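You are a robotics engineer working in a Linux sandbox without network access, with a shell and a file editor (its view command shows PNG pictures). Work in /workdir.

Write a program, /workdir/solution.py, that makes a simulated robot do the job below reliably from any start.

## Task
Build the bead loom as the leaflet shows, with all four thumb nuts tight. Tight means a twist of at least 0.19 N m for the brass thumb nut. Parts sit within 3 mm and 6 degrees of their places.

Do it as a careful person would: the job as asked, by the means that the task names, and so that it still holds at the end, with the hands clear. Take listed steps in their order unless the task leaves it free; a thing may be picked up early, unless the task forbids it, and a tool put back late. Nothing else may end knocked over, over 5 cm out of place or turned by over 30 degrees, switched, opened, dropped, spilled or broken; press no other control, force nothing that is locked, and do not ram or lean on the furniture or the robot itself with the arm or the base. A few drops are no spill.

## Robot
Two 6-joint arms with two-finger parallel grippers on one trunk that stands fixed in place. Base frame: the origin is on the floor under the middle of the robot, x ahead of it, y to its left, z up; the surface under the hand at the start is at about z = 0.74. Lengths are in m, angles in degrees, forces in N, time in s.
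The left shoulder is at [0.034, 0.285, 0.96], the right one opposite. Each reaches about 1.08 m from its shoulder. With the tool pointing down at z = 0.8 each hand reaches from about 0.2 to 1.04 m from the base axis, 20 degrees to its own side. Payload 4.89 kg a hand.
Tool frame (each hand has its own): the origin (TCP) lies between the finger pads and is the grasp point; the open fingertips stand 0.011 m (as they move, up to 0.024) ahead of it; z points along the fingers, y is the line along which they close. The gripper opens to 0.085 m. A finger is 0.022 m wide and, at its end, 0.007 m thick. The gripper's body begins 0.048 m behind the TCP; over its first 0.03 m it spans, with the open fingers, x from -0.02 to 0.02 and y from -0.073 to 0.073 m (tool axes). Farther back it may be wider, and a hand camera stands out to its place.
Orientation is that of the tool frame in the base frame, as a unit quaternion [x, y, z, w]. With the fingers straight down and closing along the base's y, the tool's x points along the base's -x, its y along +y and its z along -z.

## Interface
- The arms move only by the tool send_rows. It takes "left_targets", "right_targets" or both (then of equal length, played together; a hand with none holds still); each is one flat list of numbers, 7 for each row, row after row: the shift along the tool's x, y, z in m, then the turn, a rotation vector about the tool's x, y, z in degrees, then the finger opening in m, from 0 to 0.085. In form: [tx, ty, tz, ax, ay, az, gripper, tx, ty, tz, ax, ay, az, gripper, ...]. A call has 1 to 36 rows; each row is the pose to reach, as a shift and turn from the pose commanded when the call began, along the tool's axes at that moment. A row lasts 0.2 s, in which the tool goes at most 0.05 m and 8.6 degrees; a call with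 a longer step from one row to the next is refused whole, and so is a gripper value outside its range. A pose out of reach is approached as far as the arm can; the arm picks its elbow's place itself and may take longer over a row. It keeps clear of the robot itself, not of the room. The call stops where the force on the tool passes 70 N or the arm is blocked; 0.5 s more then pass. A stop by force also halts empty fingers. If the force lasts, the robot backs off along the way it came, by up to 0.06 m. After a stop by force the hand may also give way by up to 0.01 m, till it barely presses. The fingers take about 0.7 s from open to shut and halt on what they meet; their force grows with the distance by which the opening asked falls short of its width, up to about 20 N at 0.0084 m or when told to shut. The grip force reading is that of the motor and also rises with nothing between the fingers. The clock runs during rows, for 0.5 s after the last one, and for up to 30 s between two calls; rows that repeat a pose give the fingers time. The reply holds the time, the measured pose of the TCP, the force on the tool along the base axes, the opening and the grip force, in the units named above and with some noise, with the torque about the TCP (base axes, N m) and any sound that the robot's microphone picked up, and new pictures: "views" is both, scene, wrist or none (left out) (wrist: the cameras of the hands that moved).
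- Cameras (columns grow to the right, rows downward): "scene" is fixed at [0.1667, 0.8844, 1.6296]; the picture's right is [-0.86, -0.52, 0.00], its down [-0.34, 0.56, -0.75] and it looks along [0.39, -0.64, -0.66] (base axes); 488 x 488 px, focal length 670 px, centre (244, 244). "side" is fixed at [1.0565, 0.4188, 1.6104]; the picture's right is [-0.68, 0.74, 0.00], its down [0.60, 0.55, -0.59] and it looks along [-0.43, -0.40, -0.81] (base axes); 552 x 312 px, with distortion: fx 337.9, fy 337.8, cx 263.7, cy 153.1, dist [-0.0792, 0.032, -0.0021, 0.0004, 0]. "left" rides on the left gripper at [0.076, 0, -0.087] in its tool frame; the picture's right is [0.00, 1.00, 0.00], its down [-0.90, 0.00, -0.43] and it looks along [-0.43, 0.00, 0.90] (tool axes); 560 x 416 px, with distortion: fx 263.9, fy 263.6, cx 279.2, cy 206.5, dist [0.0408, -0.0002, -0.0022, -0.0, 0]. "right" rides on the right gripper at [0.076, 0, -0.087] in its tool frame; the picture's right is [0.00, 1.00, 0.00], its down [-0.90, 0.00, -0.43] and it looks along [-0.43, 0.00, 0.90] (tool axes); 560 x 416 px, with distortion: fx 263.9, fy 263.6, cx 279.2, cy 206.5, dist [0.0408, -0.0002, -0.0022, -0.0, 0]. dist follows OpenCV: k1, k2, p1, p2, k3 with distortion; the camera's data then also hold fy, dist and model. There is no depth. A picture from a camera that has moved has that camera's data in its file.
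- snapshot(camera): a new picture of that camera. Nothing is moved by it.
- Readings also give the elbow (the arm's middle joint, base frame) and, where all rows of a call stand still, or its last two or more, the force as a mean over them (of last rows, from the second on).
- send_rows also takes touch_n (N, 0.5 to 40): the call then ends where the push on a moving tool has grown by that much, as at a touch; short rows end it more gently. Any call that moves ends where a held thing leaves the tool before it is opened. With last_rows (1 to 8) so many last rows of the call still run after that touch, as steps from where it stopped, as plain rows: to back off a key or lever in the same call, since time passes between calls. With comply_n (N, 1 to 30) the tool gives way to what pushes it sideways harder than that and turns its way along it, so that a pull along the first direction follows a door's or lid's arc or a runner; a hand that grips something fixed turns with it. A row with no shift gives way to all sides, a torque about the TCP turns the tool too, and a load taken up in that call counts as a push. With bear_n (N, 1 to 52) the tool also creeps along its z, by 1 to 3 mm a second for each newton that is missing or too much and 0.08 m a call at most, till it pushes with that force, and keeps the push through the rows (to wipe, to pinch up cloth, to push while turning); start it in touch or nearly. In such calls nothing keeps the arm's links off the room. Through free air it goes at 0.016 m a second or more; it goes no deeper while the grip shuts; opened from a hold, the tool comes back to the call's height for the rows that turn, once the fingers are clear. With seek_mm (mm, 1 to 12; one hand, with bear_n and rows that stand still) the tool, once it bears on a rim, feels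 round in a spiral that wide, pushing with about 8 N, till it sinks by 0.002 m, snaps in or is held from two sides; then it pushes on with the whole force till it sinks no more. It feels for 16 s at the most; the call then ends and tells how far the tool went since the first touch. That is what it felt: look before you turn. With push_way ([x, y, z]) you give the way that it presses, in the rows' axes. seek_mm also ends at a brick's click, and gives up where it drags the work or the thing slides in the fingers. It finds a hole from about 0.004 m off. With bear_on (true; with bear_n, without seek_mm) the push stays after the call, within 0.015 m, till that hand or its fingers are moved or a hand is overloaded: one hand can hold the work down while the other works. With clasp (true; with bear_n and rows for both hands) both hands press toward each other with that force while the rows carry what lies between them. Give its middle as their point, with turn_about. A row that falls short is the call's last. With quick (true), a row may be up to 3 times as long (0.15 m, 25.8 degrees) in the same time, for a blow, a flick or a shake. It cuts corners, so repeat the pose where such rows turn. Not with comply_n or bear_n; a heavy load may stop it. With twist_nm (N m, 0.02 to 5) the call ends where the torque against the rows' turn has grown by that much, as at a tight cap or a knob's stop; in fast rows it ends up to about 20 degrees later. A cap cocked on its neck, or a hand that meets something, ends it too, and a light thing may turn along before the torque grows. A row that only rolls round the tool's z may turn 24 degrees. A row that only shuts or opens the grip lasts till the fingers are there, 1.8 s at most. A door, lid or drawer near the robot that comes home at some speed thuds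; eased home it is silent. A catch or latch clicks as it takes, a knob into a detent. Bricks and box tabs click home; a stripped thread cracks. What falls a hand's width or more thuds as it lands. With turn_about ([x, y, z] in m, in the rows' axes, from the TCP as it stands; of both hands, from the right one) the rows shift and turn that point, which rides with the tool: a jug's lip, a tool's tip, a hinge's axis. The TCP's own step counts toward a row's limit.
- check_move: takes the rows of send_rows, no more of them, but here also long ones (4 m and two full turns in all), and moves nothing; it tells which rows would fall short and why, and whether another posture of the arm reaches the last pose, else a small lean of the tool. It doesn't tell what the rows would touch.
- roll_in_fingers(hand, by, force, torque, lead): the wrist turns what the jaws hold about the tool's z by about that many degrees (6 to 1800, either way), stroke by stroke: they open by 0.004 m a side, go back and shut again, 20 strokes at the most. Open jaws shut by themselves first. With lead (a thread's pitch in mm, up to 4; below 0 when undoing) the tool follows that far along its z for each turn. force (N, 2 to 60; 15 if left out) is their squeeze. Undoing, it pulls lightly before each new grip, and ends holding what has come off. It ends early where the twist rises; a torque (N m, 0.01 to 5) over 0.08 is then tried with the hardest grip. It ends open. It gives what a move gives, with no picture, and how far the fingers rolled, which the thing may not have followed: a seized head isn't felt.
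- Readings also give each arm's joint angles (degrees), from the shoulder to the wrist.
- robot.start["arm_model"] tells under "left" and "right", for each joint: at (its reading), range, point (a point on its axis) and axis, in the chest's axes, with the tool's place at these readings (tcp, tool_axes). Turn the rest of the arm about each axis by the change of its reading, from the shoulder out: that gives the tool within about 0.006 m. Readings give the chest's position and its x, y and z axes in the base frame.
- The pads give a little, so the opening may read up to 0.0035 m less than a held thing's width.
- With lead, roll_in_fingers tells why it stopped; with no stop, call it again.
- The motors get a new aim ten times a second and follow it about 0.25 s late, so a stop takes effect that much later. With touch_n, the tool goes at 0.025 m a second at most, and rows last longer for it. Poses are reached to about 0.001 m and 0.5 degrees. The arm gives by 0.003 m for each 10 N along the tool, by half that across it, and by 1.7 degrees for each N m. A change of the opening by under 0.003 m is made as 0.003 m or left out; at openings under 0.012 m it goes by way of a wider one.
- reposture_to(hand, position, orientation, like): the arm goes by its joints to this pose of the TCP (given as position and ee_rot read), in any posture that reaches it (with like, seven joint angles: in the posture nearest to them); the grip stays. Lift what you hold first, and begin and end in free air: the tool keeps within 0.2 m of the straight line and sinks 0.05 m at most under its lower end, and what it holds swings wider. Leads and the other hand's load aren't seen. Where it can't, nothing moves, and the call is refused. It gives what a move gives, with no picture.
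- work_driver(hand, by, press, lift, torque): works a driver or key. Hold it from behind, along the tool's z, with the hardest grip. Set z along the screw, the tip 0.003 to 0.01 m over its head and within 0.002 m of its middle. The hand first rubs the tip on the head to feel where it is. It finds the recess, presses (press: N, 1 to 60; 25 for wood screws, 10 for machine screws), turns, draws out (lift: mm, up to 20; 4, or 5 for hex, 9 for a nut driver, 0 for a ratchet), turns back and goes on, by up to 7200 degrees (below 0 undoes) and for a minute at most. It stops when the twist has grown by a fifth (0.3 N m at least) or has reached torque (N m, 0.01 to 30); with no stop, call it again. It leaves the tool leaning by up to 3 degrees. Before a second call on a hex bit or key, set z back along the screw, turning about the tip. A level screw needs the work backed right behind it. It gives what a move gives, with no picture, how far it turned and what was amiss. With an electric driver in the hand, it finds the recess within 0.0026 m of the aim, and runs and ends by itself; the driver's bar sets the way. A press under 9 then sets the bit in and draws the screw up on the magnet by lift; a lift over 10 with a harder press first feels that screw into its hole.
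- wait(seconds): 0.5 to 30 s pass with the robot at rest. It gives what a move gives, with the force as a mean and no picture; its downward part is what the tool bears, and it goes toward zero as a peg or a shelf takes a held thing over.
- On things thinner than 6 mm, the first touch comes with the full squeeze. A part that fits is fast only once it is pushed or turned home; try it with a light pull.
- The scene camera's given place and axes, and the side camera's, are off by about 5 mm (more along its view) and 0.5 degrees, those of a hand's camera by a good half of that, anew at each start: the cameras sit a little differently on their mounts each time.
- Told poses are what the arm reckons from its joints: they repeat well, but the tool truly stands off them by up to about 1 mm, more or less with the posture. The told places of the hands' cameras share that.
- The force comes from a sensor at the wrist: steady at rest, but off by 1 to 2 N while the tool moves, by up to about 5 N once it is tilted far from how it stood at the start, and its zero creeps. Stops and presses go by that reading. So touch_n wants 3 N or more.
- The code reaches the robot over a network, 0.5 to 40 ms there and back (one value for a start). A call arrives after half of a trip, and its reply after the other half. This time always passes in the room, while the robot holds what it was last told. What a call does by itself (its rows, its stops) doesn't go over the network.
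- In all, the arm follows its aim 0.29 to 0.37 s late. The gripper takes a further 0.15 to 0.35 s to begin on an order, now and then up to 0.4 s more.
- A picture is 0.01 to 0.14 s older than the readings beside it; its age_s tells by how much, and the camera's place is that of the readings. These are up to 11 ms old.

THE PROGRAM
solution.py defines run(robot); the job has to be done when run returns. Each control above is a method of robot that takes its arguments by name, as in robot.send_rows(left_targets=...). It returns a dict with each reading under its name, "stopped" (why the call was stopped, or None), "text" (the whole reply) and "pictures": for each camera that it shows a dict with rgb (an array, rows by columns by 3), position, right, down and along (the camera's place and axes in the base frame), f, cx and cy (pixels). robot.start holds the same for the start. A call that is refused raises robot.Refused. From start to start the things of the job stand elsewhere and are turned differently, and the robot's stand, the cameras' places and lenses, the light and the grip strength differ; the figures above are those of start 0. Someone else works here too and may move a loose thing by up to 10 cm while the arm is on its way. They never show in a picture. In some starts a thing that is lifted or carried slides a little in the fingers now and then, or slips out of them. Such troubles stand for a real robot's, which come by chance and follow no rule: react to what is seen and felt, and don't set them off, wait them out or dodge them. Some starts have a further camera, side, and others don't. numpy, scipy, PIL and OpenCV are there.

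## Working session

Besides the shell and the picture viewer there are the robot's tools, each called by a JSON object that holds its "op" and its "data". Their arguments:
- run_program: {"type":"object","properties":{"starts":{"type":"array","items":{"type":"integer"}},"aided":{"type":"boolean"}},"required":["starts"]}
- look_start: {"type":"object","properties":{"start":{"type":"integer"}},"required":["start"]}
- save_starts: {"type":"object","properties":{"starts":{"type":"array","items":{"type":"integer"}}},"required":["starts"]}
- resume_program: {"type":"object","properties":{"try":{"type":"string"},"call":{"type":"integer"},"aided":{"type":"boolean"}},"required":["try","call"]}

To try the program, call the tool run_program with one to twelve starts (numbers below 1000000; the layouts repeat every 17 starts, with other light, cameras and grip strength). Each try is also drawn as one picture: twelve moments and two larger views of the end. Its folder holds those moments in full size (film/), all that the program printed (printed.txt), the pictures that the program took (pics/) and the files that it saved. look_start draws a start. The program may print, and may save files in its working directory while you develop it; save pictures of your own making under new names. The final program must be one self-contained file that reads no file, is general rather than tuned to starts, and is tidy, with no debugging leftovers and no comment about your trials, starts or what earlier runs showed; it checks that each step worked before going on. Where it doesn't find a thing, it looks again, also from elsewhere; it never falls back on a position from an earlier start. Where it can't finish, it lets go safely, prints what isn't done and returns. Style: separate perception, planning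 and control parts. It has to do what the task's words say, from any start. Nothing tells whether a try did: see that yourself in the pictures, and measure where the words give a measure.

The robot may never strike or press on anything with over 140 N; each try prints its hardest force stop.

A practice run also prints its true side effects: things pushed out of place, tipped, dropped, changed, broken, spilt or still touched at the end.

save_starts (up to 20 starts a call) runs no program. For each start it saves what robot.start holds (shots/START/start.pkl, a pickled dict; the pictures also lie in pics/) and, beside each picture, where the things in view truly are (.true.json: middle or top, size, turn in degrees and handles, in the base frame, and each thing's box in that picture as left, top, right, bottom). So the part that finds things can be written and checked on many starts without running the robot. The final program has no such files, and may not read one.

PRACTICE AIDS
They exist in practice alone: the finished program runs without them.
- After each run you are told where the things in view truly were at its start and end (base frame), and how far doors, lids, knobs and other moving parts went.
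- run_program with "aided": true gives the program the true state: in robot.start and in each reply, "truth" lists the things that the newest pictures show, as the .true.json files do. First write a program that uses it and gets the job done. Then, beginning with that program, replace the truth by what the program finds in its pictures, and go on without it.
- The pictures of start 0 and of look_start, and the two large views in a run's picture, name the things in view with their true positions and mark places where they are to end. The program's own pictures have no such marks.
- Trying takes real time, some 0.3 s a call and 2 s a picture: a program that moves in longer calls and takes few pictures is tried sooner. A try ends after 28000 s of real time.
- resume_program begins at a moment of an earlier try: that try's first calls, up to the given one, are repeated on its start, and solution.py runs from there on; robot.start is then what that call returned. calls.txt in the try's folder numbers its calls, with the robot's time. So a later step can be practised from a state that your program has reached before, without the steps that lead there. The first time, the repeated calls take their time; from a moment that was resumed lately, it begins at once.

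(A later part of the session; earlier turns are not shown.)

```bash
cd /workdir && cat src/00_head.py src/10_shapes.py src/20_view.py
```

```text
"""Builds the bead loom: cheeks, dish, spring bars, rollers, keepers and four tight thumb nuts.

Lengths are in millimetres and angles in degrees, except at the robot's own interface.
A pose is a 4 x 4 matrix that takes points from a thing's own frame to the base frame.
"""
import collections
import functools
import itertools
import math

import cv2
import numpy as np
from scipy import ndimage
from scipy.spatial import cKDTree
from scipy.spatial.transform import Rotation

X, Y, Z = np.eye(3)


# ============================================================================ geometry

def pose(position=(0, 0, 0), rotation=None):
    matrix = np.eye(4)
    matrix[:3, 3] = position
    if rotation is not None:
        matrix[:3, :3] = rotation
    return matrix


def turn(axis, degrees):
    return Rotation.from_rotvec(np.asarray(axis, float) * math.radians(degrees)).as_matrix()


def inverse(matrix):
    return pose(-matrix[:3, :3].T @ matrix[:3, 3], matrix[:3, :3].T)


def place(matrix, points):
    return np.asarray(points, float) @ matrix[:3, :3].T + matrix[:3, 3]


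def unit(vectors):
    vectors = np.asarray(vectors, float)
    return vectors / np.maximum(np.linalg.norm(vectors, axis=-1, keepdims=True), 1e-12)


def heading(vector):
    return math.degrees(math.atan2(vector[1], vector[0]))


def wrap(degrees, period=360.0):
    return (degrees + period / 2) % period - period / 2


def angle_between(a, b):
    return math.degrees(math.acos(np.clip(np.dot(unit(a), unit(b)), -1, 1)))


def twist_pose(twist):
    """The small motion that six numbers give: a shift, then a rotation vector in radians."""
    return pose(twist[:3], Rotation.from_rotvec(twist[3:]).as_matrix())


def pose_twist(matrix):
    return np.r_[matrix[:3, 3], Rotation.from_matrix(matrix[:3, :3]).as_rotvec()]


def gap_between(start, end):
    """The distance and the angle from one pose to another."""
    twist = pose_twist(inverse(start) @ end)
    return np.linalg.norm(twist[:3]), math.degrees(np.linalg.norm(twist[3:]))


def shifted(matrix, shift):
    return pose(shift) @ matrix


def lifted(matrix, height):
    return shifted(matrix, height * Z)


def align(a, b):
    """The least rotation that takes direction a to direction b."""
    axis = np.cross(unit(a), unit(b))
    if np.linalg.norm(axis) < 1e-9:
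        axis = np.cross(a, X if abs(unit(a)[0]) < 0.9 else Y)
    return turn(unit(axis), angle_between(a, b))


def signed_distance(*beyond):
    """The distance to a solid, below zero inside it, from how far points lie beyond it in each of its directions."""
    beyond = np.array(beyond)
    return np.sqrt((np.maximum(beyond, 0) ** 2).sum(0)) + np.minimum(beyond.max(0), 0)


class Box:
    def __init__(self, low, high):
        self.low, self.high = np.minimum(low, high).astype(float), np.maximum(low, high).astype(float)

    def span(self, eye, rays):
        """Where eye + t * ray enters and leaves the solid."""
        rays = np.where(np.abs(rays) < 1e-9, 1e-9, rays)
        a, b = (self.low - eye) / rays, (self.high - eye) / rays
        return np.minimum(a, b).max(1), np.maximum(a, b).min(1)

    def distance(self, points):
        return signed_distance(*(np.maximum(low - along, along - high)
                                 for low, high, along in zip(self.low, self.high, points.T)))

    def corners(self):
        return np.array(list(itertools.product(*zip(self.low, self.high))))

    def shell(self):
        """Points all over the faces, closer together on a small box."""
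        step = np.clip((self.high - self.low).max() / 11, 3, 12)
        axes = [np.linspace(low, high, 1 + math.ceil((high - low) / step)) for low, high in zip(self.low, self.high)]
        points = np.stack(np.meshgrid(*axes), -1).reshape(-1, 3)
        return points[self.distance(points) > -0.01]


class Cylinder:
    """A round solid along z."""

    def __init__(self, radius, low, high, at=(0, 0)):
        self.radius, self.low, self.high, self.at = radius, low, high, np.array(at, float)

    def span(self, eye, rays):
        rays = np.where(np.abs(rays) < 1e-6, 1e-6, rays)
        flat, start = rays[:, :2], eye[..., :2] - self.at
        a, b = (flat ** 2).sum(1), (flat * start).sum(1)
        root = b * b - a * ((start ** 2).sum(-1) - self.radius ** 2)
        half = np.sqrt(np.maximum(root, 0))
        c, d = (self.low - eye[..., 2]) / rays[:, 2], (self.high - eye[..., 2]) / rays[:, 2]
        enter = np.maximum((-b - half) / a, np.minimum(c, d))
        leave = np.minimum((-b + half) / a, np.maximum(c, d))
        return np.where(root > 0, enter, np.inf), leave

    def distance(self, points):
        x, y, z = points.T
        return signed_distance(np.hypot(x - self.at[0], y - self.at[1]) - self.radius,
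                               np.maximum(self.low - z, z - self.high))

    def corners(self, rings=2):
        rim = np.linspace(0, 2 * np.pi, 16, endpoint=False)
        ring = self.at + self.radius * np.c_[np.cos(rim), np.sin(rim)]
        return np.vstack([np.c_[ring, np.full(16, z)] for z in np.linspace(self.low, self.high, rings)])

    def shell(self):
        return self.corners(1 + math.ceil((self.high - self.low) / 5))


# ============================================================================ the things and their shapes
# An edge sample is a row: point, tangent, the normals of the two faces that meet there, and its kind.
# A hollow is darker inside than outside; bare steel is bluer than what lies behind it.

PLAIN, HOLLOW, STEEL = range(3)


def straight_edge(start, end, normal, other_normal, step, kind=PLAIN):
    start, end = np.asarray(start, float), np.asarray(end, float)
    length = np.linalg.norm(end - start)
    count = max(1, round((length - 2) / step))
    along = 1 + (np.arange(count) + 0.5) / count * (length - 2)
    rest = np.r_[unit(end - start), unit(normal), unit(other_normal), kind]
    return np.c_[start + along[:, None] * rest[:3], np.tile(rest, (count, 1))]


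def ring_edge(radius, z, normal, other_normal, count, kind=PLAIN):
    """A circle round z; each normal is given as (outward, up)."""
    angle = (np.arange(count) + 0.5) * 2 * np.pi / count
    out = np.c_[np.cos(angle), np.sin(angle), np.zeros(count)]
    normals = [unit(n[0] * out + n[1] * Z) for n in (normal, other_normal)]
    return np.c_[radius * out + z * Z, np.cross(Z, out), normals[0], normals[1], np.full(count, kind)]


def frame_edges(half_x, half_y, z, normal, other_normal, step, at=(0, 0), corner=0.0, kind=PLAIN):
    """A level rectangle without its corners; each normal is given as (outward, up)."""
    middle, edges = np.array([at[0], at[1], z], float), []
    for out, along, far, long in ((X, Y, half_x, half_y), (Y, X, half_y, half_x)):
        for side in (out, -out):
            normals = [n[0] * side + n[1] * Z for n in (normal, other_normal)]
            ends = [middle + far * side + sign * (long - corner) * along for sign in (-1, 1)]
            edges.append(straight_edge(*ends, *normals, step, kind))
    return np.vstack(edges)


def upright_edges(half_x, half_y, low, high, step, at=(0, 0)):
    return np.vstack([straight_edge((at[0] + a * half_x, at[1] + b * half_y, low),
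                                    (at[0] + a * half_x, at[1] + b * half_y, high), a * X, b * Y, step)
                      for a, b in itertools.product((-1, 1), repeat=2)])


def turned_edges(profile, count, kind=PLAIN):
    """The circles of a turned part whose (radius, z) outline runs from its foot to its top."""
    steps = np.diff(profile, axis=0)
    normals = [(0, -1)] + [(dz, -dr) for dr, dz in steps] + [(0, 1)]
    return np.vstack([ring_edge(*point, below, above, count, kind)
                      for point, below, above in zip(profile, normals, normals[1:])])


def flank_edges(cylinder, kind, eye, step=3.0):
    """The two lines that bound a cylinder as seen from a point."""
    toward = np.r_[eye[:2] - cylinder.at, 0]
    spread = math.degrees(math.acos(min(1.0, cylinder.radius / max(np.linalg.norm(toward), 1e-6))))
    edges = []
    for side in (-1, 1):
        out = turn(Z, side * spread) @ unit(toward)
        foot = np.r_[cylinder.at, 0] + cylinder.radius * out
        facing = np.cross(out, Z) * side
        edges.append(straight_edge(foot + cylinder.low * Z, foot + cylinder.high * Z,
                                   out + facing, out - facing, step, kind))
    return np.vstack(edges)


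class Shape:
    """What a kind of thing is like: solids that hide and block, edges that show, and a body for the pads."""

    def __init__(self, name, solids, edges=(), flanks=(), material=None, coloured=None, opaque=None, body=None, up=Z):
        self.name, self.solids, self.flanks, self.body, self.up = name, solids, flanks, body or solids[0], up
        self.material, self.coloured, self.opaque = material, coloured or solids, opaque or solids
        self.fixed_edges = np.vstack(edges) if len(edges) else np.zeros((0, 13))
        self.corners = np.vstack([solid.corners() for solid in solids])
        self.radius = np.linalg.norm(self.corners, axis=1).max()

    def edges(self, eye):
        return np.vstack([self.fixed_edges] + [flank_edges(*flank, eye) for flank in self.flanks])

    def distance(self, points):
        return np.min([solid.distance(points) for solid in self.solids], axis=0)

    def filling(self, step):
        """Points spread evenly through the solids."""
        axes = [np.linspace(low + 1, high - 1, max(2, round((high - low) / step)))
                for low, high in zip(self.corners.min(0), self.corners.max(0))]
        points = np.stack(np.meshgrid(*axes), -1).reshape(-1, 3)
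        return points[self.distance(points) < 0]


class Thing:
    def __init__(self, shape, where):
        self.shape, self.pose = shape, where

    @property
    def position(self):
        return self.pose[:3, 3]

    @property
    def tilt(self):
        """The angle from the way up that it has in the loom."""
        return angle_between(self.pose[:3, :3] @ self.shape.up, Z)

    def distance(self, points):
        return self.shape.distance(place(inverse(self.pose), points))


UP, DOWN, OUT, IN = (0, 1), (0, -1), (1, 0), (-1, 0)

BASE_TOP, POCKET_FLOOR, RECESS_FLOOR, STUD_TOP = 23.0, 19.0, 19.0, 86.0
STUDS = [(x, y) for x in (-105.0, 105.0) for y in (-40.0, 40.0)]
NOTCH_OFFSET, NOTCH_DEPTH, AXLE_RADIUS = 19.0, 12.0, 3.0
TRAY_FLOOR, TRAY_RIM = 6.0, 13.0


def base_shape():
    edges = [frame_edges(150, 60, BASE_TOP, UP, OUT, 6),
             frame_edges(36, 26, BASE_TOP, UP, IN, 4, kind=HOLLOW)]
    edges += [frame_edges(32.6, 7.6, BASE_TOP, UP, IN, 3.5, at=stud, kind=HOLLOW) for stud in STUDS]
    solids = [Box((-36, -26, 0), (36, 26, RECESS_FLOOR))] + [Cylinder(3, BASE_TOP, STUD_TOP, at) for at in STUDS]
    for a in (-1, 1):
        solids += [Box((a * 36, -60, 0), (a * 150, 60, BASE_TOP)), Box((-40, a * 26, 0), (40, a * 60, BASE_TOP))]
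    return Shape('loom base', solids, edges, [(Cylinder(3, STUD_TOP - 14, STUD_TOP - 2, at), PLAIN) for at in STUDS])


def cheek_shape():
    floor, inner, outer = 23 - NOTCH_DEPTH, NOTCH_OFFSET - 3.4, NOTCH_OFFSET + 3.4
    edges = [frame_edges(30.5, 5.5, -23, DOWN, (1, -1), 3), frame_edges(32, 7, -21.5, (1, -1), OUT, 3),
             upright_edges(32, 7, -21.5, 22.4, 3)]
    edges += [ring_edge(3.3, 23 * up, (0, up), IN, 14, kind=HOLLOW) for up in (-1, 1)]
    for a, b in itertools.product((-1, 1), repeat=2):
        for start, end in ((0, inner - 1.5), (outer + 1.5, 32)):
            edges.append(straight_edge((a * start, b * 7, 22.4), (a * end, b * 7, 22.4), b * Y, b * Y + Z, 2.5))
            edges.append(straight_edge((a * start, b * 6.4, 23), (a * end, b * 6.4, 23), Z, b * Y + Z, 2.5))
        edges.append(straight_edge((a * inner, b * 7, floor), (a * outer, b * 7, floor), Z, b * Y, 2.5))
        wall, facing = a * (NOTCH_OFFSET + b * 3.4), -a * b * X
        edges += [straight_edge((wall, y, floor), (wall, y, 21.5), facing, y * Y, 2.5) for y in (-7, 7)]
        edges.append(straight_edge((wall, -6.4, 21.5), (wall, 6.4, 21.5), facing, facing + Z, 2.5))
        lip = wall + a * b * 1.5
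        edges.append(straight_edge((lip, -6.4, 23), (lip, 6.4, 23), Z, facing + Z, 2.5))
    for a in (-1, 1):
        edges.append(straight_edge((a * 32, -6.4, 22.4), (a * 32, 6.4, 22.4), a * X, a * X + Z, 2.5))
        edges.append(straight_edge((a * 31.4, -6.4, 23), (a * 31.4, 6.4, 23), Z, a * X + Z, 2.5))
    solids = [Box((-32, -7, -23), (32, 7, floor)), Box((-inner, -7, floor), (inner, 7, 23))]
    solids += [Box((a * outer, -7, floor), (a * 32, 7, 23)) for a in (-1, 1)]
    body = Box((-32, -7, -23), (32, 7, 23))
    return Shape('cheek', solids, edges, material='red wood', coloured=[body], body=body)


def keeper_shape():
    edges = [upright_edges(32, 7, -1.5, 6.5, 2.5)]
    for z, up in ((7.5, 1), (-2.5, -1)):
        edges.append(ring_edge(3.3, z, (0, up), IN, 14, kind=HOLLOW))
        for a in (-1, 1):
            edges += [straight_edge((-32, a * 7, z - up), (32, a * 7, z - up), a * Y, a * Y + up * Z, 2.5),
                      straight_edge((-32, a * 6, z), (32, a * 6, z), up * Z, a * Y + up * Z, 2.5),
                      straight_edge((a * 32, -6, z), (a * 32, 6, z), up * Z, a * X, 2.0)]
    solids = [Box((-32, -7, -2.5), (32, 7, 7.5))]
    for lug in (-NOTCH_OFFSET, NOTCH_OFFSET):
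        edges += [frame_edges(2.4, 6, -7.5, DOWN, OUT, 2.5, at=(lug, 0)),
                  upright_edges(3, 6.3, -6.5, -2.5, 2.5, at=(lug, 0))]
        solids.append(Box((lug - 3, -6.5, -7.5), (lug + 3, 6.5, -2.5)))
    return Shape('keeper', solids, edges, material='dark wood')


def nut_shape():
    edges = [turned_edges([(11.4, -3), (12.2, -2.2), (12.2, 6.2), (11.4, 7)], 30),
             ring_edge(6.0, -7, DOWN, OUT, 14)]
    edges += [ring_edge(3.55, 7 * up, (0, up), IN, 14, kind=HOLLOW) for up in (-1, 1)]
    solids = [Cylinder(12.2, -3, 7), Cylinder(6.0, -7, -3)]
    return Shape('nut', solids, edges, [(Cylinder(12.2, -2.5, 6.5), PLAIN)], 'brass')


def bar_shape(name, radius, seen, kind, coloured=None):
    """Shiny steel mirrors its surroundings along its outline, and so is seen thinner than it is."""
    body = turned_edges([(seen - 2, -32), (seen, -30), (seen, 30), (seen - 2, 32)], round(2.2 * radius), kind)
    tips = [ring_edge(2.7, 51.6 * end, (0, end), OUT, 10, STEEL) for end in (-1, 1)]
    flanks = [(Cylinder(seen, -29, 29), kind), (Cylinder(2.7, 33, 51), STEEL), (Cylinder(2.7, -51, -33), STEEL)]
    solids = [Cylinder(radius, -32, 32), Cylinder(AXLE_RADIUS, -52, 52)]
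    return Shape(name, solids, [body] + tips, flanks, 'steel', coloured, [Cylinder(seen, -32, 32), solids[1]], up=Y)


def dish_shape():
    edges = [frame_edges(35, 25, 8, UP, OUT, 3, corner=5), frame_edges(32, 22, 8.7, UP, IN, 3, corner=3, kind=HOLLOW),
             frame_edges(34, 24, -6.8, DOWN, OUT, 3, corner=5)]
    solids = [Box((-35, -25, -9), (35, 25, -6))]
    for a in (-1, 1):
        solids += [Box((a * 32, -25, -9), (a * 35, 25, 9)), Box((-35, a * 22, -9), (35, a * 25, 9))]
< truncated lines 339-480 >
...hape[1::-1])
        self.materials = {}

    @property
    def pose(self):
        return shifted(self.told, self.camera.bias) @ self.camera.error

    @property
    def tool(self):
        return shifted(self.told, self.camera.bias) @ inverse(CAMERA_MOUNT)

    @property
    def hand(self):
        return Thing(self.hand_shape, self.tool)

    @property
    def eye(self):
        return self.pose[:3, 3]

    def project(self, points):
        """Pixel positions; points behind or far beside the camera land outside the picture."""
        local = place(inverse(self.pose), points)
        depth = np.maximum(local[..., 2], 1e-3)
        x, y = np.clip(local[..., 0] / depth, -3, 3), np.clip(local[..., 1] / depth, -3, 3)
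        k1, k2, p1, p2, k3 = self.distortion
        r2 = x * x + y * y
        radial = 1 + r2 * (k1 + r2 * (k2 + r2 * k3))
        bent = np.stack([x * radial + 2 * p1 * x * y + p2 * (r2 + 2 * x * x),
                         y * radial + p1 * (r2 + 2 * y * y) + 2 * p2 * x * y], -1)
        return bent * self.focal + self.centre

    def inside(self, pixels, margin=5):
        return ((pixels > margin) & (pixels < self.size - 1 - margin)).all(-1)

    def smooth(self):
        return cv2.GaussianBlur(self.rgb.astype(np.float32), (0, 0), 0.7)

    def slopes(self):
        """Changes along columns and rows: of colour, where hue counts more than mere shade, and last of blueness."""
        hue = (self.smooth + 10) / np.linalg.norm(self.smooth + 10, axis=2, keepdims=True)
        blueness = np.log(self.smooth + 8) @ np.float32((0.4, -1.4, 1.0))
        slopes = []
        for way in ((1, 0), (0, 1)):
            colour, blue = (cv2.Scharr(image, cv2.CV_32F, *way) / 32 for image in (self.smooth, blueness))
            shade = hue * (colour * hue).sum(2, keepdims=True)
            slopes.append(np.dstack([HUE_GAIN * (colour - shade) + 0.9 * shade, STEEL_GAIN * blue]))
        return slopes

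    def clear(self):
        """1 where the picture shows the room, 0 where the hand is in the way."""
        return self.beside([self.hand])

    def beside(self, things):
        """1 where the picture shows none of the things, else 0."""
        mask = np.zeros(self.rgb.shape[:2], np.uint8)
        for thing in things:
            for solid in thing.shape.solids:
                points = place(thing.pose, solid.shell)
                points = points[(points - self.eye) @ self.pose[:3, 2] > 5]
                if len(points):
                    cv2.fillConvexPoly(mask, cv2.convexHull(np.round(self.project(points)).astype(np.int32)), 1)
        return 1 - cv2.dilate(mask, np.ones((7, 7), np.uint8)).astype(np.float32)

    def tint(self):
        """Per pixel: log red over green, log blue over green, and log brightness against the room's."""
        red, green, blue = np.log(self.smooth + 4).transpose(2, 0, 1)
        return np.dstack([red - green, blue - green, green - np.median(green[self.clear > 0])])

    def material(self, name):
        """How much each pixel looks like a material, from 0 to 1."""
        key = (name, *self.camera.cast)
        if key not in self.materials:
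            self.materials[key] = self.classify(name)
        return self.materials[key]

    def classify(self, name):
        red, blue, light = (self.tint - np.r_[self.camera.cast, 0]).astype(np.float32).transpose(2, 0, 1)
        cool = blue + 0.6 * red
        return {
            'mat': lambda: ramp(red, -0.02, -0.09) * ramp(red, -0.36, -0.28) * ramp(cool, 0.14, 0.08),
            'table': lambda: ramp(red - blue, 0.25, 0.35),
            'paper': lambda: cv2.morphologyEx(
                cv2.medianBlur(ramp(np.abs(red), 0.12, 0.07) * ramp(blue, 0.04, 0.1) * ramp(light, -0.15, 0.05), 3),
                cv2.MORPH_CLOSE, np.ones((45, 45), np.uint8)),
            'red wood': lambda: ramp(red, 0.37, 0.47) * ramp(cool, -0.2, -0.1) * ramp(blue, -0.03, -0.11),
            'dark wood': lambda: ramp(light, -0.4, -0.75) * ramp(cool, 0.08, 0.16) * ramp(red, 0.12, 0.22)
            * ramp(blue, -0.2, -0.1),
            'teal': lambda: ramp(red - 0.5 * blue, -0.27, -0.36),
            'brass': lambda: ramp(cool, -0.12, -0.24),
            'steel': lambda: cv2.morphologyEx(ramp(cool, 0.05, 0.15) * ramp(red, 0.26, 0.16) * ramp(red, -0.2, -0.1),
                                              cv2.MORPH_TOPHAT, np.ones((29, 29), np.uint8)),
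        }[name]()


def hidden(points, eye, things):
    """Which of the points the things hide from an eye; a point on a surface is not hidden by it."""
    covered = np.zeros(len(points), bool)
    if not len(points):
        return covered
    reach = np.linalg.norm(points - eye, axis=1)
    rays = (points - eye) / reach[:, None]
    for thing in things:
        toward = thing.position - eye
        along = rays @ toward
        near = np.flatnonzero((toward @ toward - along ** 2 < thing.shape.radius ** 2)
                              & (along - thing.shape.radius < reach) & ~covered)
        if len(near):
            local_eye, local_rays = place(inverse(thing.pose), eye), rays[near] @ thing.pose[:3, :3]
            for solid in thing.shape.opaque:
                enter, leave = solid.span(local_eye, local_rays)
                covered[near] |= (np.minimum(leave, reach[near]) - enter > 3.0) & (leave > 0) \
                    | (leave - enter > 0.3) & (leave > 0) & (enter < reach[near] - 8)
    return covered


def crowded(pixels, along, points, tangents, outer, gap=2.8):
    """Which samples lie too close to another edge in the picture to be told from it."""
    pairs = cKDTree(pixels).query_pairs(5.0, output_type='ndarray')
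    i, j = np.vstack([pairs, pairs[:, ::-1]]).T
    apart = pixels[j] - pixels[i]
    across = np.abs(apart[:, 0] * along[i, 1] - apart[:, 1] * along[i, 0])
    other_edge = np.linalg.norm(np.cross(points[j] - points[i], tangents[i]), axis=1) > 0.75
    other_edge &= np.abs((tangents[i] * tangents[j]).sum(1)) > 0.97
    clash = (across < gap) & (np.abs((along[i] * along[j]).sum(1)) > 0.8) & other_edge & (outer[j] | ~outer[i])
    return np.isin(np.arange(len(pixels)), i[clash])


class Edges:
    """The edge samples of a thing that a view should show, and where it does show them."""

    def __init__(self, thing, view, blockers):
        eye = place(inverse(thing.pose), view.eye)
        rows = thing.shape.edges(eye)
        sight = unit(eye - rows[:, :3])
        facing = np.c_[(sight * rows[:, 6:9]).sum(1), (sight * rows[:, 9:12]).sum(1)]
        points = place(thing.pose, rows[:, :3])
        keep = (facing.max(1) > 0.03) & (np.abs((sight * rows[:, 3:6]).sum(1)) < 0.93)
        keep &= view.inside(view.project(points)) & ((rows[:, 12] != STEEL) | (facing.min(1) < 0.03))
        keep[keep] = ~hidden(points[keep], view.eye, [thing] + blockers)
        rows, points, outer = rows[keep], points[keep], facing[keep].min(1) < 0.03
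        pixels = view.project(points)
        along = unit(view.project(points + 0.1 * rows[:, 3:6] @ thing.pose[:3, :3].T) - pixels)
        keep = ~crowded(pixels, along, rows[:, :3], rows[:, 3:6], outer) if len(rows) else np.zeros(0, bool)
        rows, self.view, self.along, self.pixels = rows[keep], view, along[keep], pixels[keep]
        self.local, self.kind = rows[:, :3], rows[:, 12:]
        self.plain = np.where(outer[keep] | (rows[:, 12] == HOLLOW), 1.0, 0.3)
        self.normal = np.c_[-self.along[:, 1], self.along[:, 0]]
        away = rows[:, 9:12] + (self.kind == STEEL) * rows[:, 6:9]
        away = view.project(place(thing.pose, self.local + 0.1 * away)) - self.pixels
        self.falling = -np.sign((away * self.normal).sum(1, keepdims=True))

    def measure(self, reach):
        """Finds the likeliest step of colour across each sample, within a reach in pixels."""
        steps = np.arange(-reach - 0.5, reach + 0.6, 0.25)
        line = self.pixels[:, None] + steps[None, :, None] * self.normal[:, None]
        slope = sum(sample(image, line + side * self.along[:, None]) * self.normal[:, None, k:k + 1]
                    for side in (-1, 0, 1) for k, image in enumerate(self.view.slopes)) / 3
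        strength = np.linalg.norm(slope[..., :3], axis=2)
        strength *= np.where((self.kind == HOLLOW) & (self.falling * slope[..., :3].sum(2) < 0), 0.3, 1)
        strength = np.where(self.kind == STEEL, self.falling * slope[..., 3], strength)
        strength = ndimage.gaussian_filter1d(strength, 1.6, axis=1)
        middle = strength[:, 1:-1]
        peaks = (middle > np.maximum(strength[:, :-2], 0)) & (middle >= strength[:, 2:])
        score = peaks * middle * np.exp(-0.5 * (steps[1:-1] / (0.7 * reach)) ** 2)
        row, best = np.arange(len(score)), score.argmax(1) + 1
        before, peak, after = (strength[row, best + k] for k in (-1, 0, 1))
        self.offset = steps[best] + 0.125 * (before - after) / np.minimum(before - 2 * peak + after, -1e-6)
        self.weight = ramp(peak, 3, 14) * peaks[row, best - 1]
        self.found = self.pixels + self.offset[:, None] * self.normal
        return self

    def misfit(self, where):
        """Residuals in pixels at a pose, the points, and how the residuals grow as the points move."""
        points = place(where, self.local)
        pixels = self.view.project(points)
        gradient = np.stack([((self.view.project(points + 0.01 * axis) - pixels) * self.normal).sum(1) / 0.01
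                             for axis in (X, Y, Z)], 1)
        return ((pixels - self.found) * self.normal).sum(1), points, gradient

    def agreement(self):
        return self.weight * np.exp(-0.5 * (self.offset / np.where(self.kind[:, 0] == STEEL, 1.5, 0.8)) ** 2)


def motion_rows(points, gradient, frame):
    """How residuals grow as their points shift along and turn about the axes of a frame."""
    return np.c_[gradient @ frame[:3, :3], np.cross(points - frame[:3, 3], gradient) @ frame[:3, :3]]


def robust_weights(residual, weight, reach):
    return weight / (1 + (residual / max(0.45, reach / 4)) ** 2) / 0.6 ** 2


def looseness(shift, degrees):
    """Spreads of a pose: along, then about, the axes of the frame that a fit is given."""
    return np.r_[np.broadcast_to(shift, 3), np.radians(np.broadcast_to(degrees, 3))]


FLAT = looseness((10, 10, 0.05), (0.02, 0.02, 20))
UPRIGHT = looseness(10, (0.02, 0.02, 20))
FREE = looseness(10, 20)
BETWEEN_PADS = looseness((0.2, 0.2, 4), (0.2, 10, 0.3))


def fit(thing, views, others=(), spread=FLAT, reaches=(5, 3, 2, 1.5), axes=None):
    """Moves a thing so that its edges lie on those of the views."""
    frame = pose(thing.position, axes)
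    held, twist = inverse(frame) @ thing.pose, np.zeros(6)
    for reach in reaches:
        seen = [Edges(thing, view, [view.hand, *others]).measure(reach) for view in views]
        for _ in range(3):
            normal, pull = np.diag(spread ** -2.0), -twist / spread ** 2
            for edges in seen:
                residual, points, gradient = edges.misfit(thing.pose)
                rows = motion_rows(points, gradient, pose(thing.position, axes))
                weight = robust_weights(residual, edges.weight, reach)
                normal, pull = normal + rows.T @ (rows * weight[:, None]), pull - rows.T @ (residual * weight)
            twist = twist + np.linalg.solve(normal, pull)
            thing.pose = frame @ twist_pose(twist) @ held
    return Match(thing, views, others)


class Match:
    """How well the views bear out a thing at its pose."""

    def __init__(self, thing, views, others=()):
        seen = [Edges(thing, view, [view.hand, *others]).measure(2) for view in views]
        agreed = sum(edges.agreement() @ edges.plain for edges in seen)
        self.shown = sum(edges.plain.sum() for edges in seen)
        self.share = agreed / max(self.shown, 15)
        self.evidence = agreed - 0.35 * self.shown


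def rough_camera_shift(views):
    """The shift of a camera on its hand that best lays the edges of the finger pads on edges of the views."""
    across = np.arange(-9, 9.1, 0.75)
    shifts = np.array(list(itertools.product(across, across, np.arange(-13.5, 14, 1.5))))
    score = -0.1 * (shifts ** 2) @ (1, 1, 0.4)
    for view in views:
        edges = Edges(Thing(pads_shape(view.opening), view.tool), view, [])
        pixels = view.project(place(view.tool, edges.local) - (shifts @ view.pose[:3, :3].T)[:, None])
        slope = sum(sample(image, pixels) * edges.normal[:, k:k + 1] for k, image in enumerate(view.slopes))
        score += ramp(np.linalg.norm(slope[..., :3], axis=2), 1, 10).sum(1)
    return shifts[score.argmax()]


def calibrate(camera, views, base, reaches=(9, 6, 4, 3, 2, 1.5)):
    """Finds how a camera sits on its hand, from the finger pads and from the base in several views."""
    spread = np.r_[looseness((20, 20, 5), (0.05, 0.05, 10)), looseness(4, 0.3)]
    start, twist = base.pose, np.zeros(12)
    camera.error = np.eye(4)
    twist[6:9] = rough_camera_shift(views)
    camera.error = twist_pose(twist[6:])
    pads = [Thing(pads_shape(view.opening), view.tool) for view in views]
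    for reach in reaches:
        seen = [(base, Edges(base, view, [view.hand]).measure(reach)) for view in views]
        seen += [(pad, Edges(pad, view, []).measure(min(3, 1.5 * reach))) for pad, view in zip(pads, views)]
        for _ in range(3):
            normal, pull = np.diag(spread ** -2.0), -twist / spread ** 2
            for thing, edges in seen:
                residual, points, gradient = edges.misfit(thing.pose)
                rows = np.c_[motion_rows(points, gradient, base.pose) * (thing is base),
                             -motion_rows(points, gradient, edges.view.pose)]
                weight = robust_weights(residual, edges.weight, reach) * (1 if thing is base else 0.5)
                normal, pull = normal + rows.T @ (rows * weight[:, None]), pull - rows.T @ (residual * weight)
            twist = twist + np.linalg.solve(normal, pull)
            base.pose, camera.error = start @ twist_pose(twist[:6]), twist_pose(twist[6:])
    return Match(base, views)


def balance_colours(camera, views, base):
    """Takes the camera's colour cast from the base's wood and the mat round it."""
    along = np.linspace(-140, 140, 29)
    tints = []
    for across, z in (((-20, -10, 0, 10, 20), BASE_TOP), ((-90, -80, 80, 90), 0)):
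        points = place(base.pose, [(x, y, z) for x in along for y in across])
        found = []
        for view in views:
            pixels = view.project(points)
            shown = (sample(view.clear, pixels) > 0.99) & ~hidden(points, view.eye, [base])
            found.append(sample(view.tint, pixels[shown])[:, :2])
        tints.append(np.median(np.vstack(found), axis=0))
    wood, mat = tints
    camera.cast = (wood + mat) / 2 if wood[0] - mat[0] > 0.18 else wood - (0.16, -0.11)
```

```bash
cd /workdir && sed -n 184,283p src/10_shapes.py; sed -n 1,50p src/20_view.py
```

```text
    solids = [Box((-35, -25, -9), (35, 25, -6))]
    for a in (-1, 1):
        solids += [Box((a * 32, -25, -9), (a * 35, 25, 9)), Box((-35, a * 22, -9), (35, a * 25, 9))]
    body = Box((-35, -25, -9), (35, 25, 9))
    return Shape('dish', solids, edges, material='teal', coloured=[body], body=body)


def tray_shape(cradles=()):
    half_x, half_y = 125, 105
    edges = [frame_edges(half_x - 0.5, half_y - 0.5, TRAY_RIM - 0.8, UP, OUT, 6, corner=6),
             frame_edges(half_x - 3.7, half_y - 3.7, TRAY_RIM - 0.8, UP, IN, 6, corner=6, kind=HOLLOW)]
    solids = [Box((-half_x, -half_y, 0), (half_x, half_y, TRAY_FLOOR))]
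    for a in (-1, 1):
        solids += [Box((a * (half_x - 4), -half_y, 0), (a * half_x, half_y, TRAY_RIM)),
                   Box((-half_x, a * (half_y - 4), 0), (half_x, a * half_y, TRAY_RIM))]
    for x, y in cradles:
        solids.append(Box((x - 4, y - 8.5, 0), (x + 4, y + 8.5, 19)))
        for a in (-1, 1):
            solids.append(Box((x - 4, y + a * 4.2, 19), (x + 4, y + a * 8.5, 25.5)))
            edges.append(frame_edges(4, 2.15, 25.5, UP, OUT, 3, at=(x, y + a * 6.35)))
    return Shape('tray', solids, edges)


BASE, CHEEK, KEEPER, NUT, DISH = base_shape(), cheek_shape(), keeper_shape(), nut_shape(), dish_shape()
ROLLER = bar_shape('roller', 11.0, 11.0, PLAIN, [Cylinder(AXLE_RADIUS, 34, 52), Cylinder(AXLE_RADIUS, -52, -34)])
SPRING = bar_shape('spring bar', 7.0, 6.0, STEEL)
BARS = (ROLLER, SPRING)
PLAIN_TRAY, BAR_TRAY = tray_shape(), tray_shape(list(itertools.product((8.3, 92.3), (-60.7, -16.6, 27.5, 71.5))))
LEAFLET = Shape('leaflet', [Box((0, -212, 0), (260, 212, 300))])
LEAFLET_LEAN = 31.0
TABLE = Shape('table', [Box((-2000, -2000, -100), (2000, 2000, 0))])


class Seat:
    """A part's place in the base's frame.

    The part meets what guides it in at `entry` above it, and does not ride on a rim while under `leeway` above it.
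    """

    def __init__(self, shape, position, entry):
        self.shape, self.pose, self.entry = shape, pose(position, align(shape.up, Z)), entry
        self.leeway = 4.2 if shape in BARS else 2.8


CHEEK_TOP = POCKET_FLOOR + 46
AXLE_HEIGHT, KEEPER_TOP = CHEEK_TOP - NOTCH_DEPTH + AXLE_RADIUS, CHEEK_TOP + 10
SEATS = (  # in the leaflet's order
    [Seat(CHEEK, (*stud, CHEEK_TOP - 23), STUD_TOP - POCKET_FLOOR) for stud in STUDS]
    + [Seat(DISH, (0, 0, RECESS_FLOOR + 9), BASE_TOP - RECESS_FLOOR)]
    + [Seat(SPRING, (end * (105 - NOTCH_OFFSET), 0, AXLE_HEIGHT), 16) for end in (-1, 1)]
    + [Seat(ROLLER, (end * (105 + NOTCH_OFFSET), 0, AXLE_HEIGHT), 20) for end in (-1, 1)]
    + [Seat(KEEPER, (*stud, KEEPER_TOP - 7.5), STUD_TOP - CHEEK_TOP) for stud in STUDS]
    + [Seat(NUT, (*stud, KEEPER_TOP + 7), STUD_TOP - KEEPER_TOP) for stud in STUDS])


# The hand, in its tool frame.

CAMERA_MOUNT = pose((76.3, -0.1, -86.65), turn(Y, -25.49) @ turn(Z, 90))
FULLY_OPEN = 85.0


def fingertip(opening):
    """How far the fingertips stand ahead of the TCP; they swing forward as they close."""
    link, lever = 58.8, 37.6
    return 10.7 + math.sqrt(link ** 2 - (lever - (FULLY_OPEN - opening) / 2) ** 2) - math.sqrt(link ** 2 - lever ** 2)


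@functools.lru_cache(200)
def hand_shape(opening):
    tip, gap = fingertip(opening), opening / 2
    solids = [Box((-20, -45, -140), (20, 45, -55))]
    for a in (-1, 1):
        solids += [Box((-11, a * gap, tip - 37.5), (11, a * (gap + 6.6), tip - 3)),
                   Box((-8, a * gap, tip - 6), (8, a * (gap + 6.6), tip)),
                   Box((-8, a * (gap + 6.6), tip - 40), (8, a * (gap + 13.5), tip - 6)),
                   Box((-14, a * (gap + 0.5), tip - 60), (14, a * (gap + 20), tip - 37)),
                   Box((-20, a * (0.75 * gap + 1), tip - 110), (20, a * (gap + 31), tip - 46)),
                   Box((-20, a * (gap + 31), tip - 110), (20, a * (gap + 48), tip - 58))]
    return Shape('hand', solids)


@functools.cache
def hand_points(opening):
    """Points all over the hand, with its camera and wrist."""
    behind = [Box((-40, -40, -290), (40, 40, -78)), Box((40, -46, -125), (100, 46, -74))]
    return np.vstack([solid.shell for solid in hand_shape(opening).solids + behind])


def pads_shape(opening):
    """The edges of the finger pads that the hand's own camera sees."""
    tip, gap, edges = fingertip(opening), opening / 2, []
    for a in (-1, 1):
        edges += [straight_edge((-11, a * gap, tip - 30), (-11, a * gap, tip - 5), -X, -a * Y, 2),
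                  straight_edge((-6, a * gap, tip), (6, a * gap, tip), Z, -a * Y, 2),
                  straight_edge((11, a * (gap + 6.55), tip - 36), (11, a * (gap + 6.55), tip - 5), X, a * Y, 2.5),
                  straight_edge((11, a * (gap + 1.45), tip - 36), (11, a * (gap + 1.45), tip - 5), X, X, 2.5),
                  straight_edge((11, a * (gap + 1), tip - 37.4), (11, a * (gap + 7), tip - 37.4), X, -Z, 1.2),
                  straight_edge((10.1, a * (gap + 0.3), tip - 2.1), (10.1, a * (gap + 6.6), tip - 2.1), X, Z, 1.0)]
    return Shape('pads', [Box((-1, -1, 100), (1, 1, 101))], edges)


# ============================================================================ perception: pictures

HUE_GAIN, STEEL_GAIN = 3.0, 300.0


def ramp(values, zero, one):
    return np.clip((values - zero) / (one - zero), 0, 1)


def sample(image, pixels, border=0.0):
    """The image's values at pixel positions, of any array shape."""
    flat = np.asarray(pixels, np.float32).reshape(-1, 2)
    grid = np.pad(flat, ((0, -len(flat) % 1000), (0, 0))).reshape(-1, 1000, 2)
    if not len(flat):
        return np.zeros(pixels.shape[:-1] + image.shape[2:], np.float32)
    values = cv2.remap(image, grid, None, cv2.INTER_LINEAR, borderValue=(border,) * 4)
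    return values.reshape((-1,) + image.shape[2:])[:len(flat)].reshape(pixels.shape[:-1] + image.shape[2:])


class Camera:
    """What is learnt about a hand's camera: how it and its arm stand off their told places, and its colour cast."""

    def __init__(self):
        self.error, self.bias = np.eye(4), np.zeros(3)
        self.cast = np.array([0.04, -0.29])


def told_camera_pose(picture):
    left, _, right = np.linalg.svd(np.c_[picture['right'], picture['down'], picture['along']])
    return pose(1000 * np.asarray(picture['position']), left @ right)


class View:
    """One picture of a hand's camera."""

    def __init__(self, picture, camera, opening):
        self.camera, self.opening = camera, opening
        self.told = told_camera_pose(picture)
        self.hand_shape = hand_shape(opening)
        self.focal = np.array([picture['f'], picture.get('fy', picture['f'])], float)
        self.centre = np.array([picture['cx'], picture['cy']], float)
        self.distortion = np.asarray(picture.get('dist', np.zeros(5)), float)
        self.rgb = np.asarray(picture['rgb'])
        self.size = np.array(self.rgb.shape[1::-1])
        self.materials = {}

    @property
    def pose(self):
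        return shifted(self.told, self.camera.bias) @ self.camera.error
```

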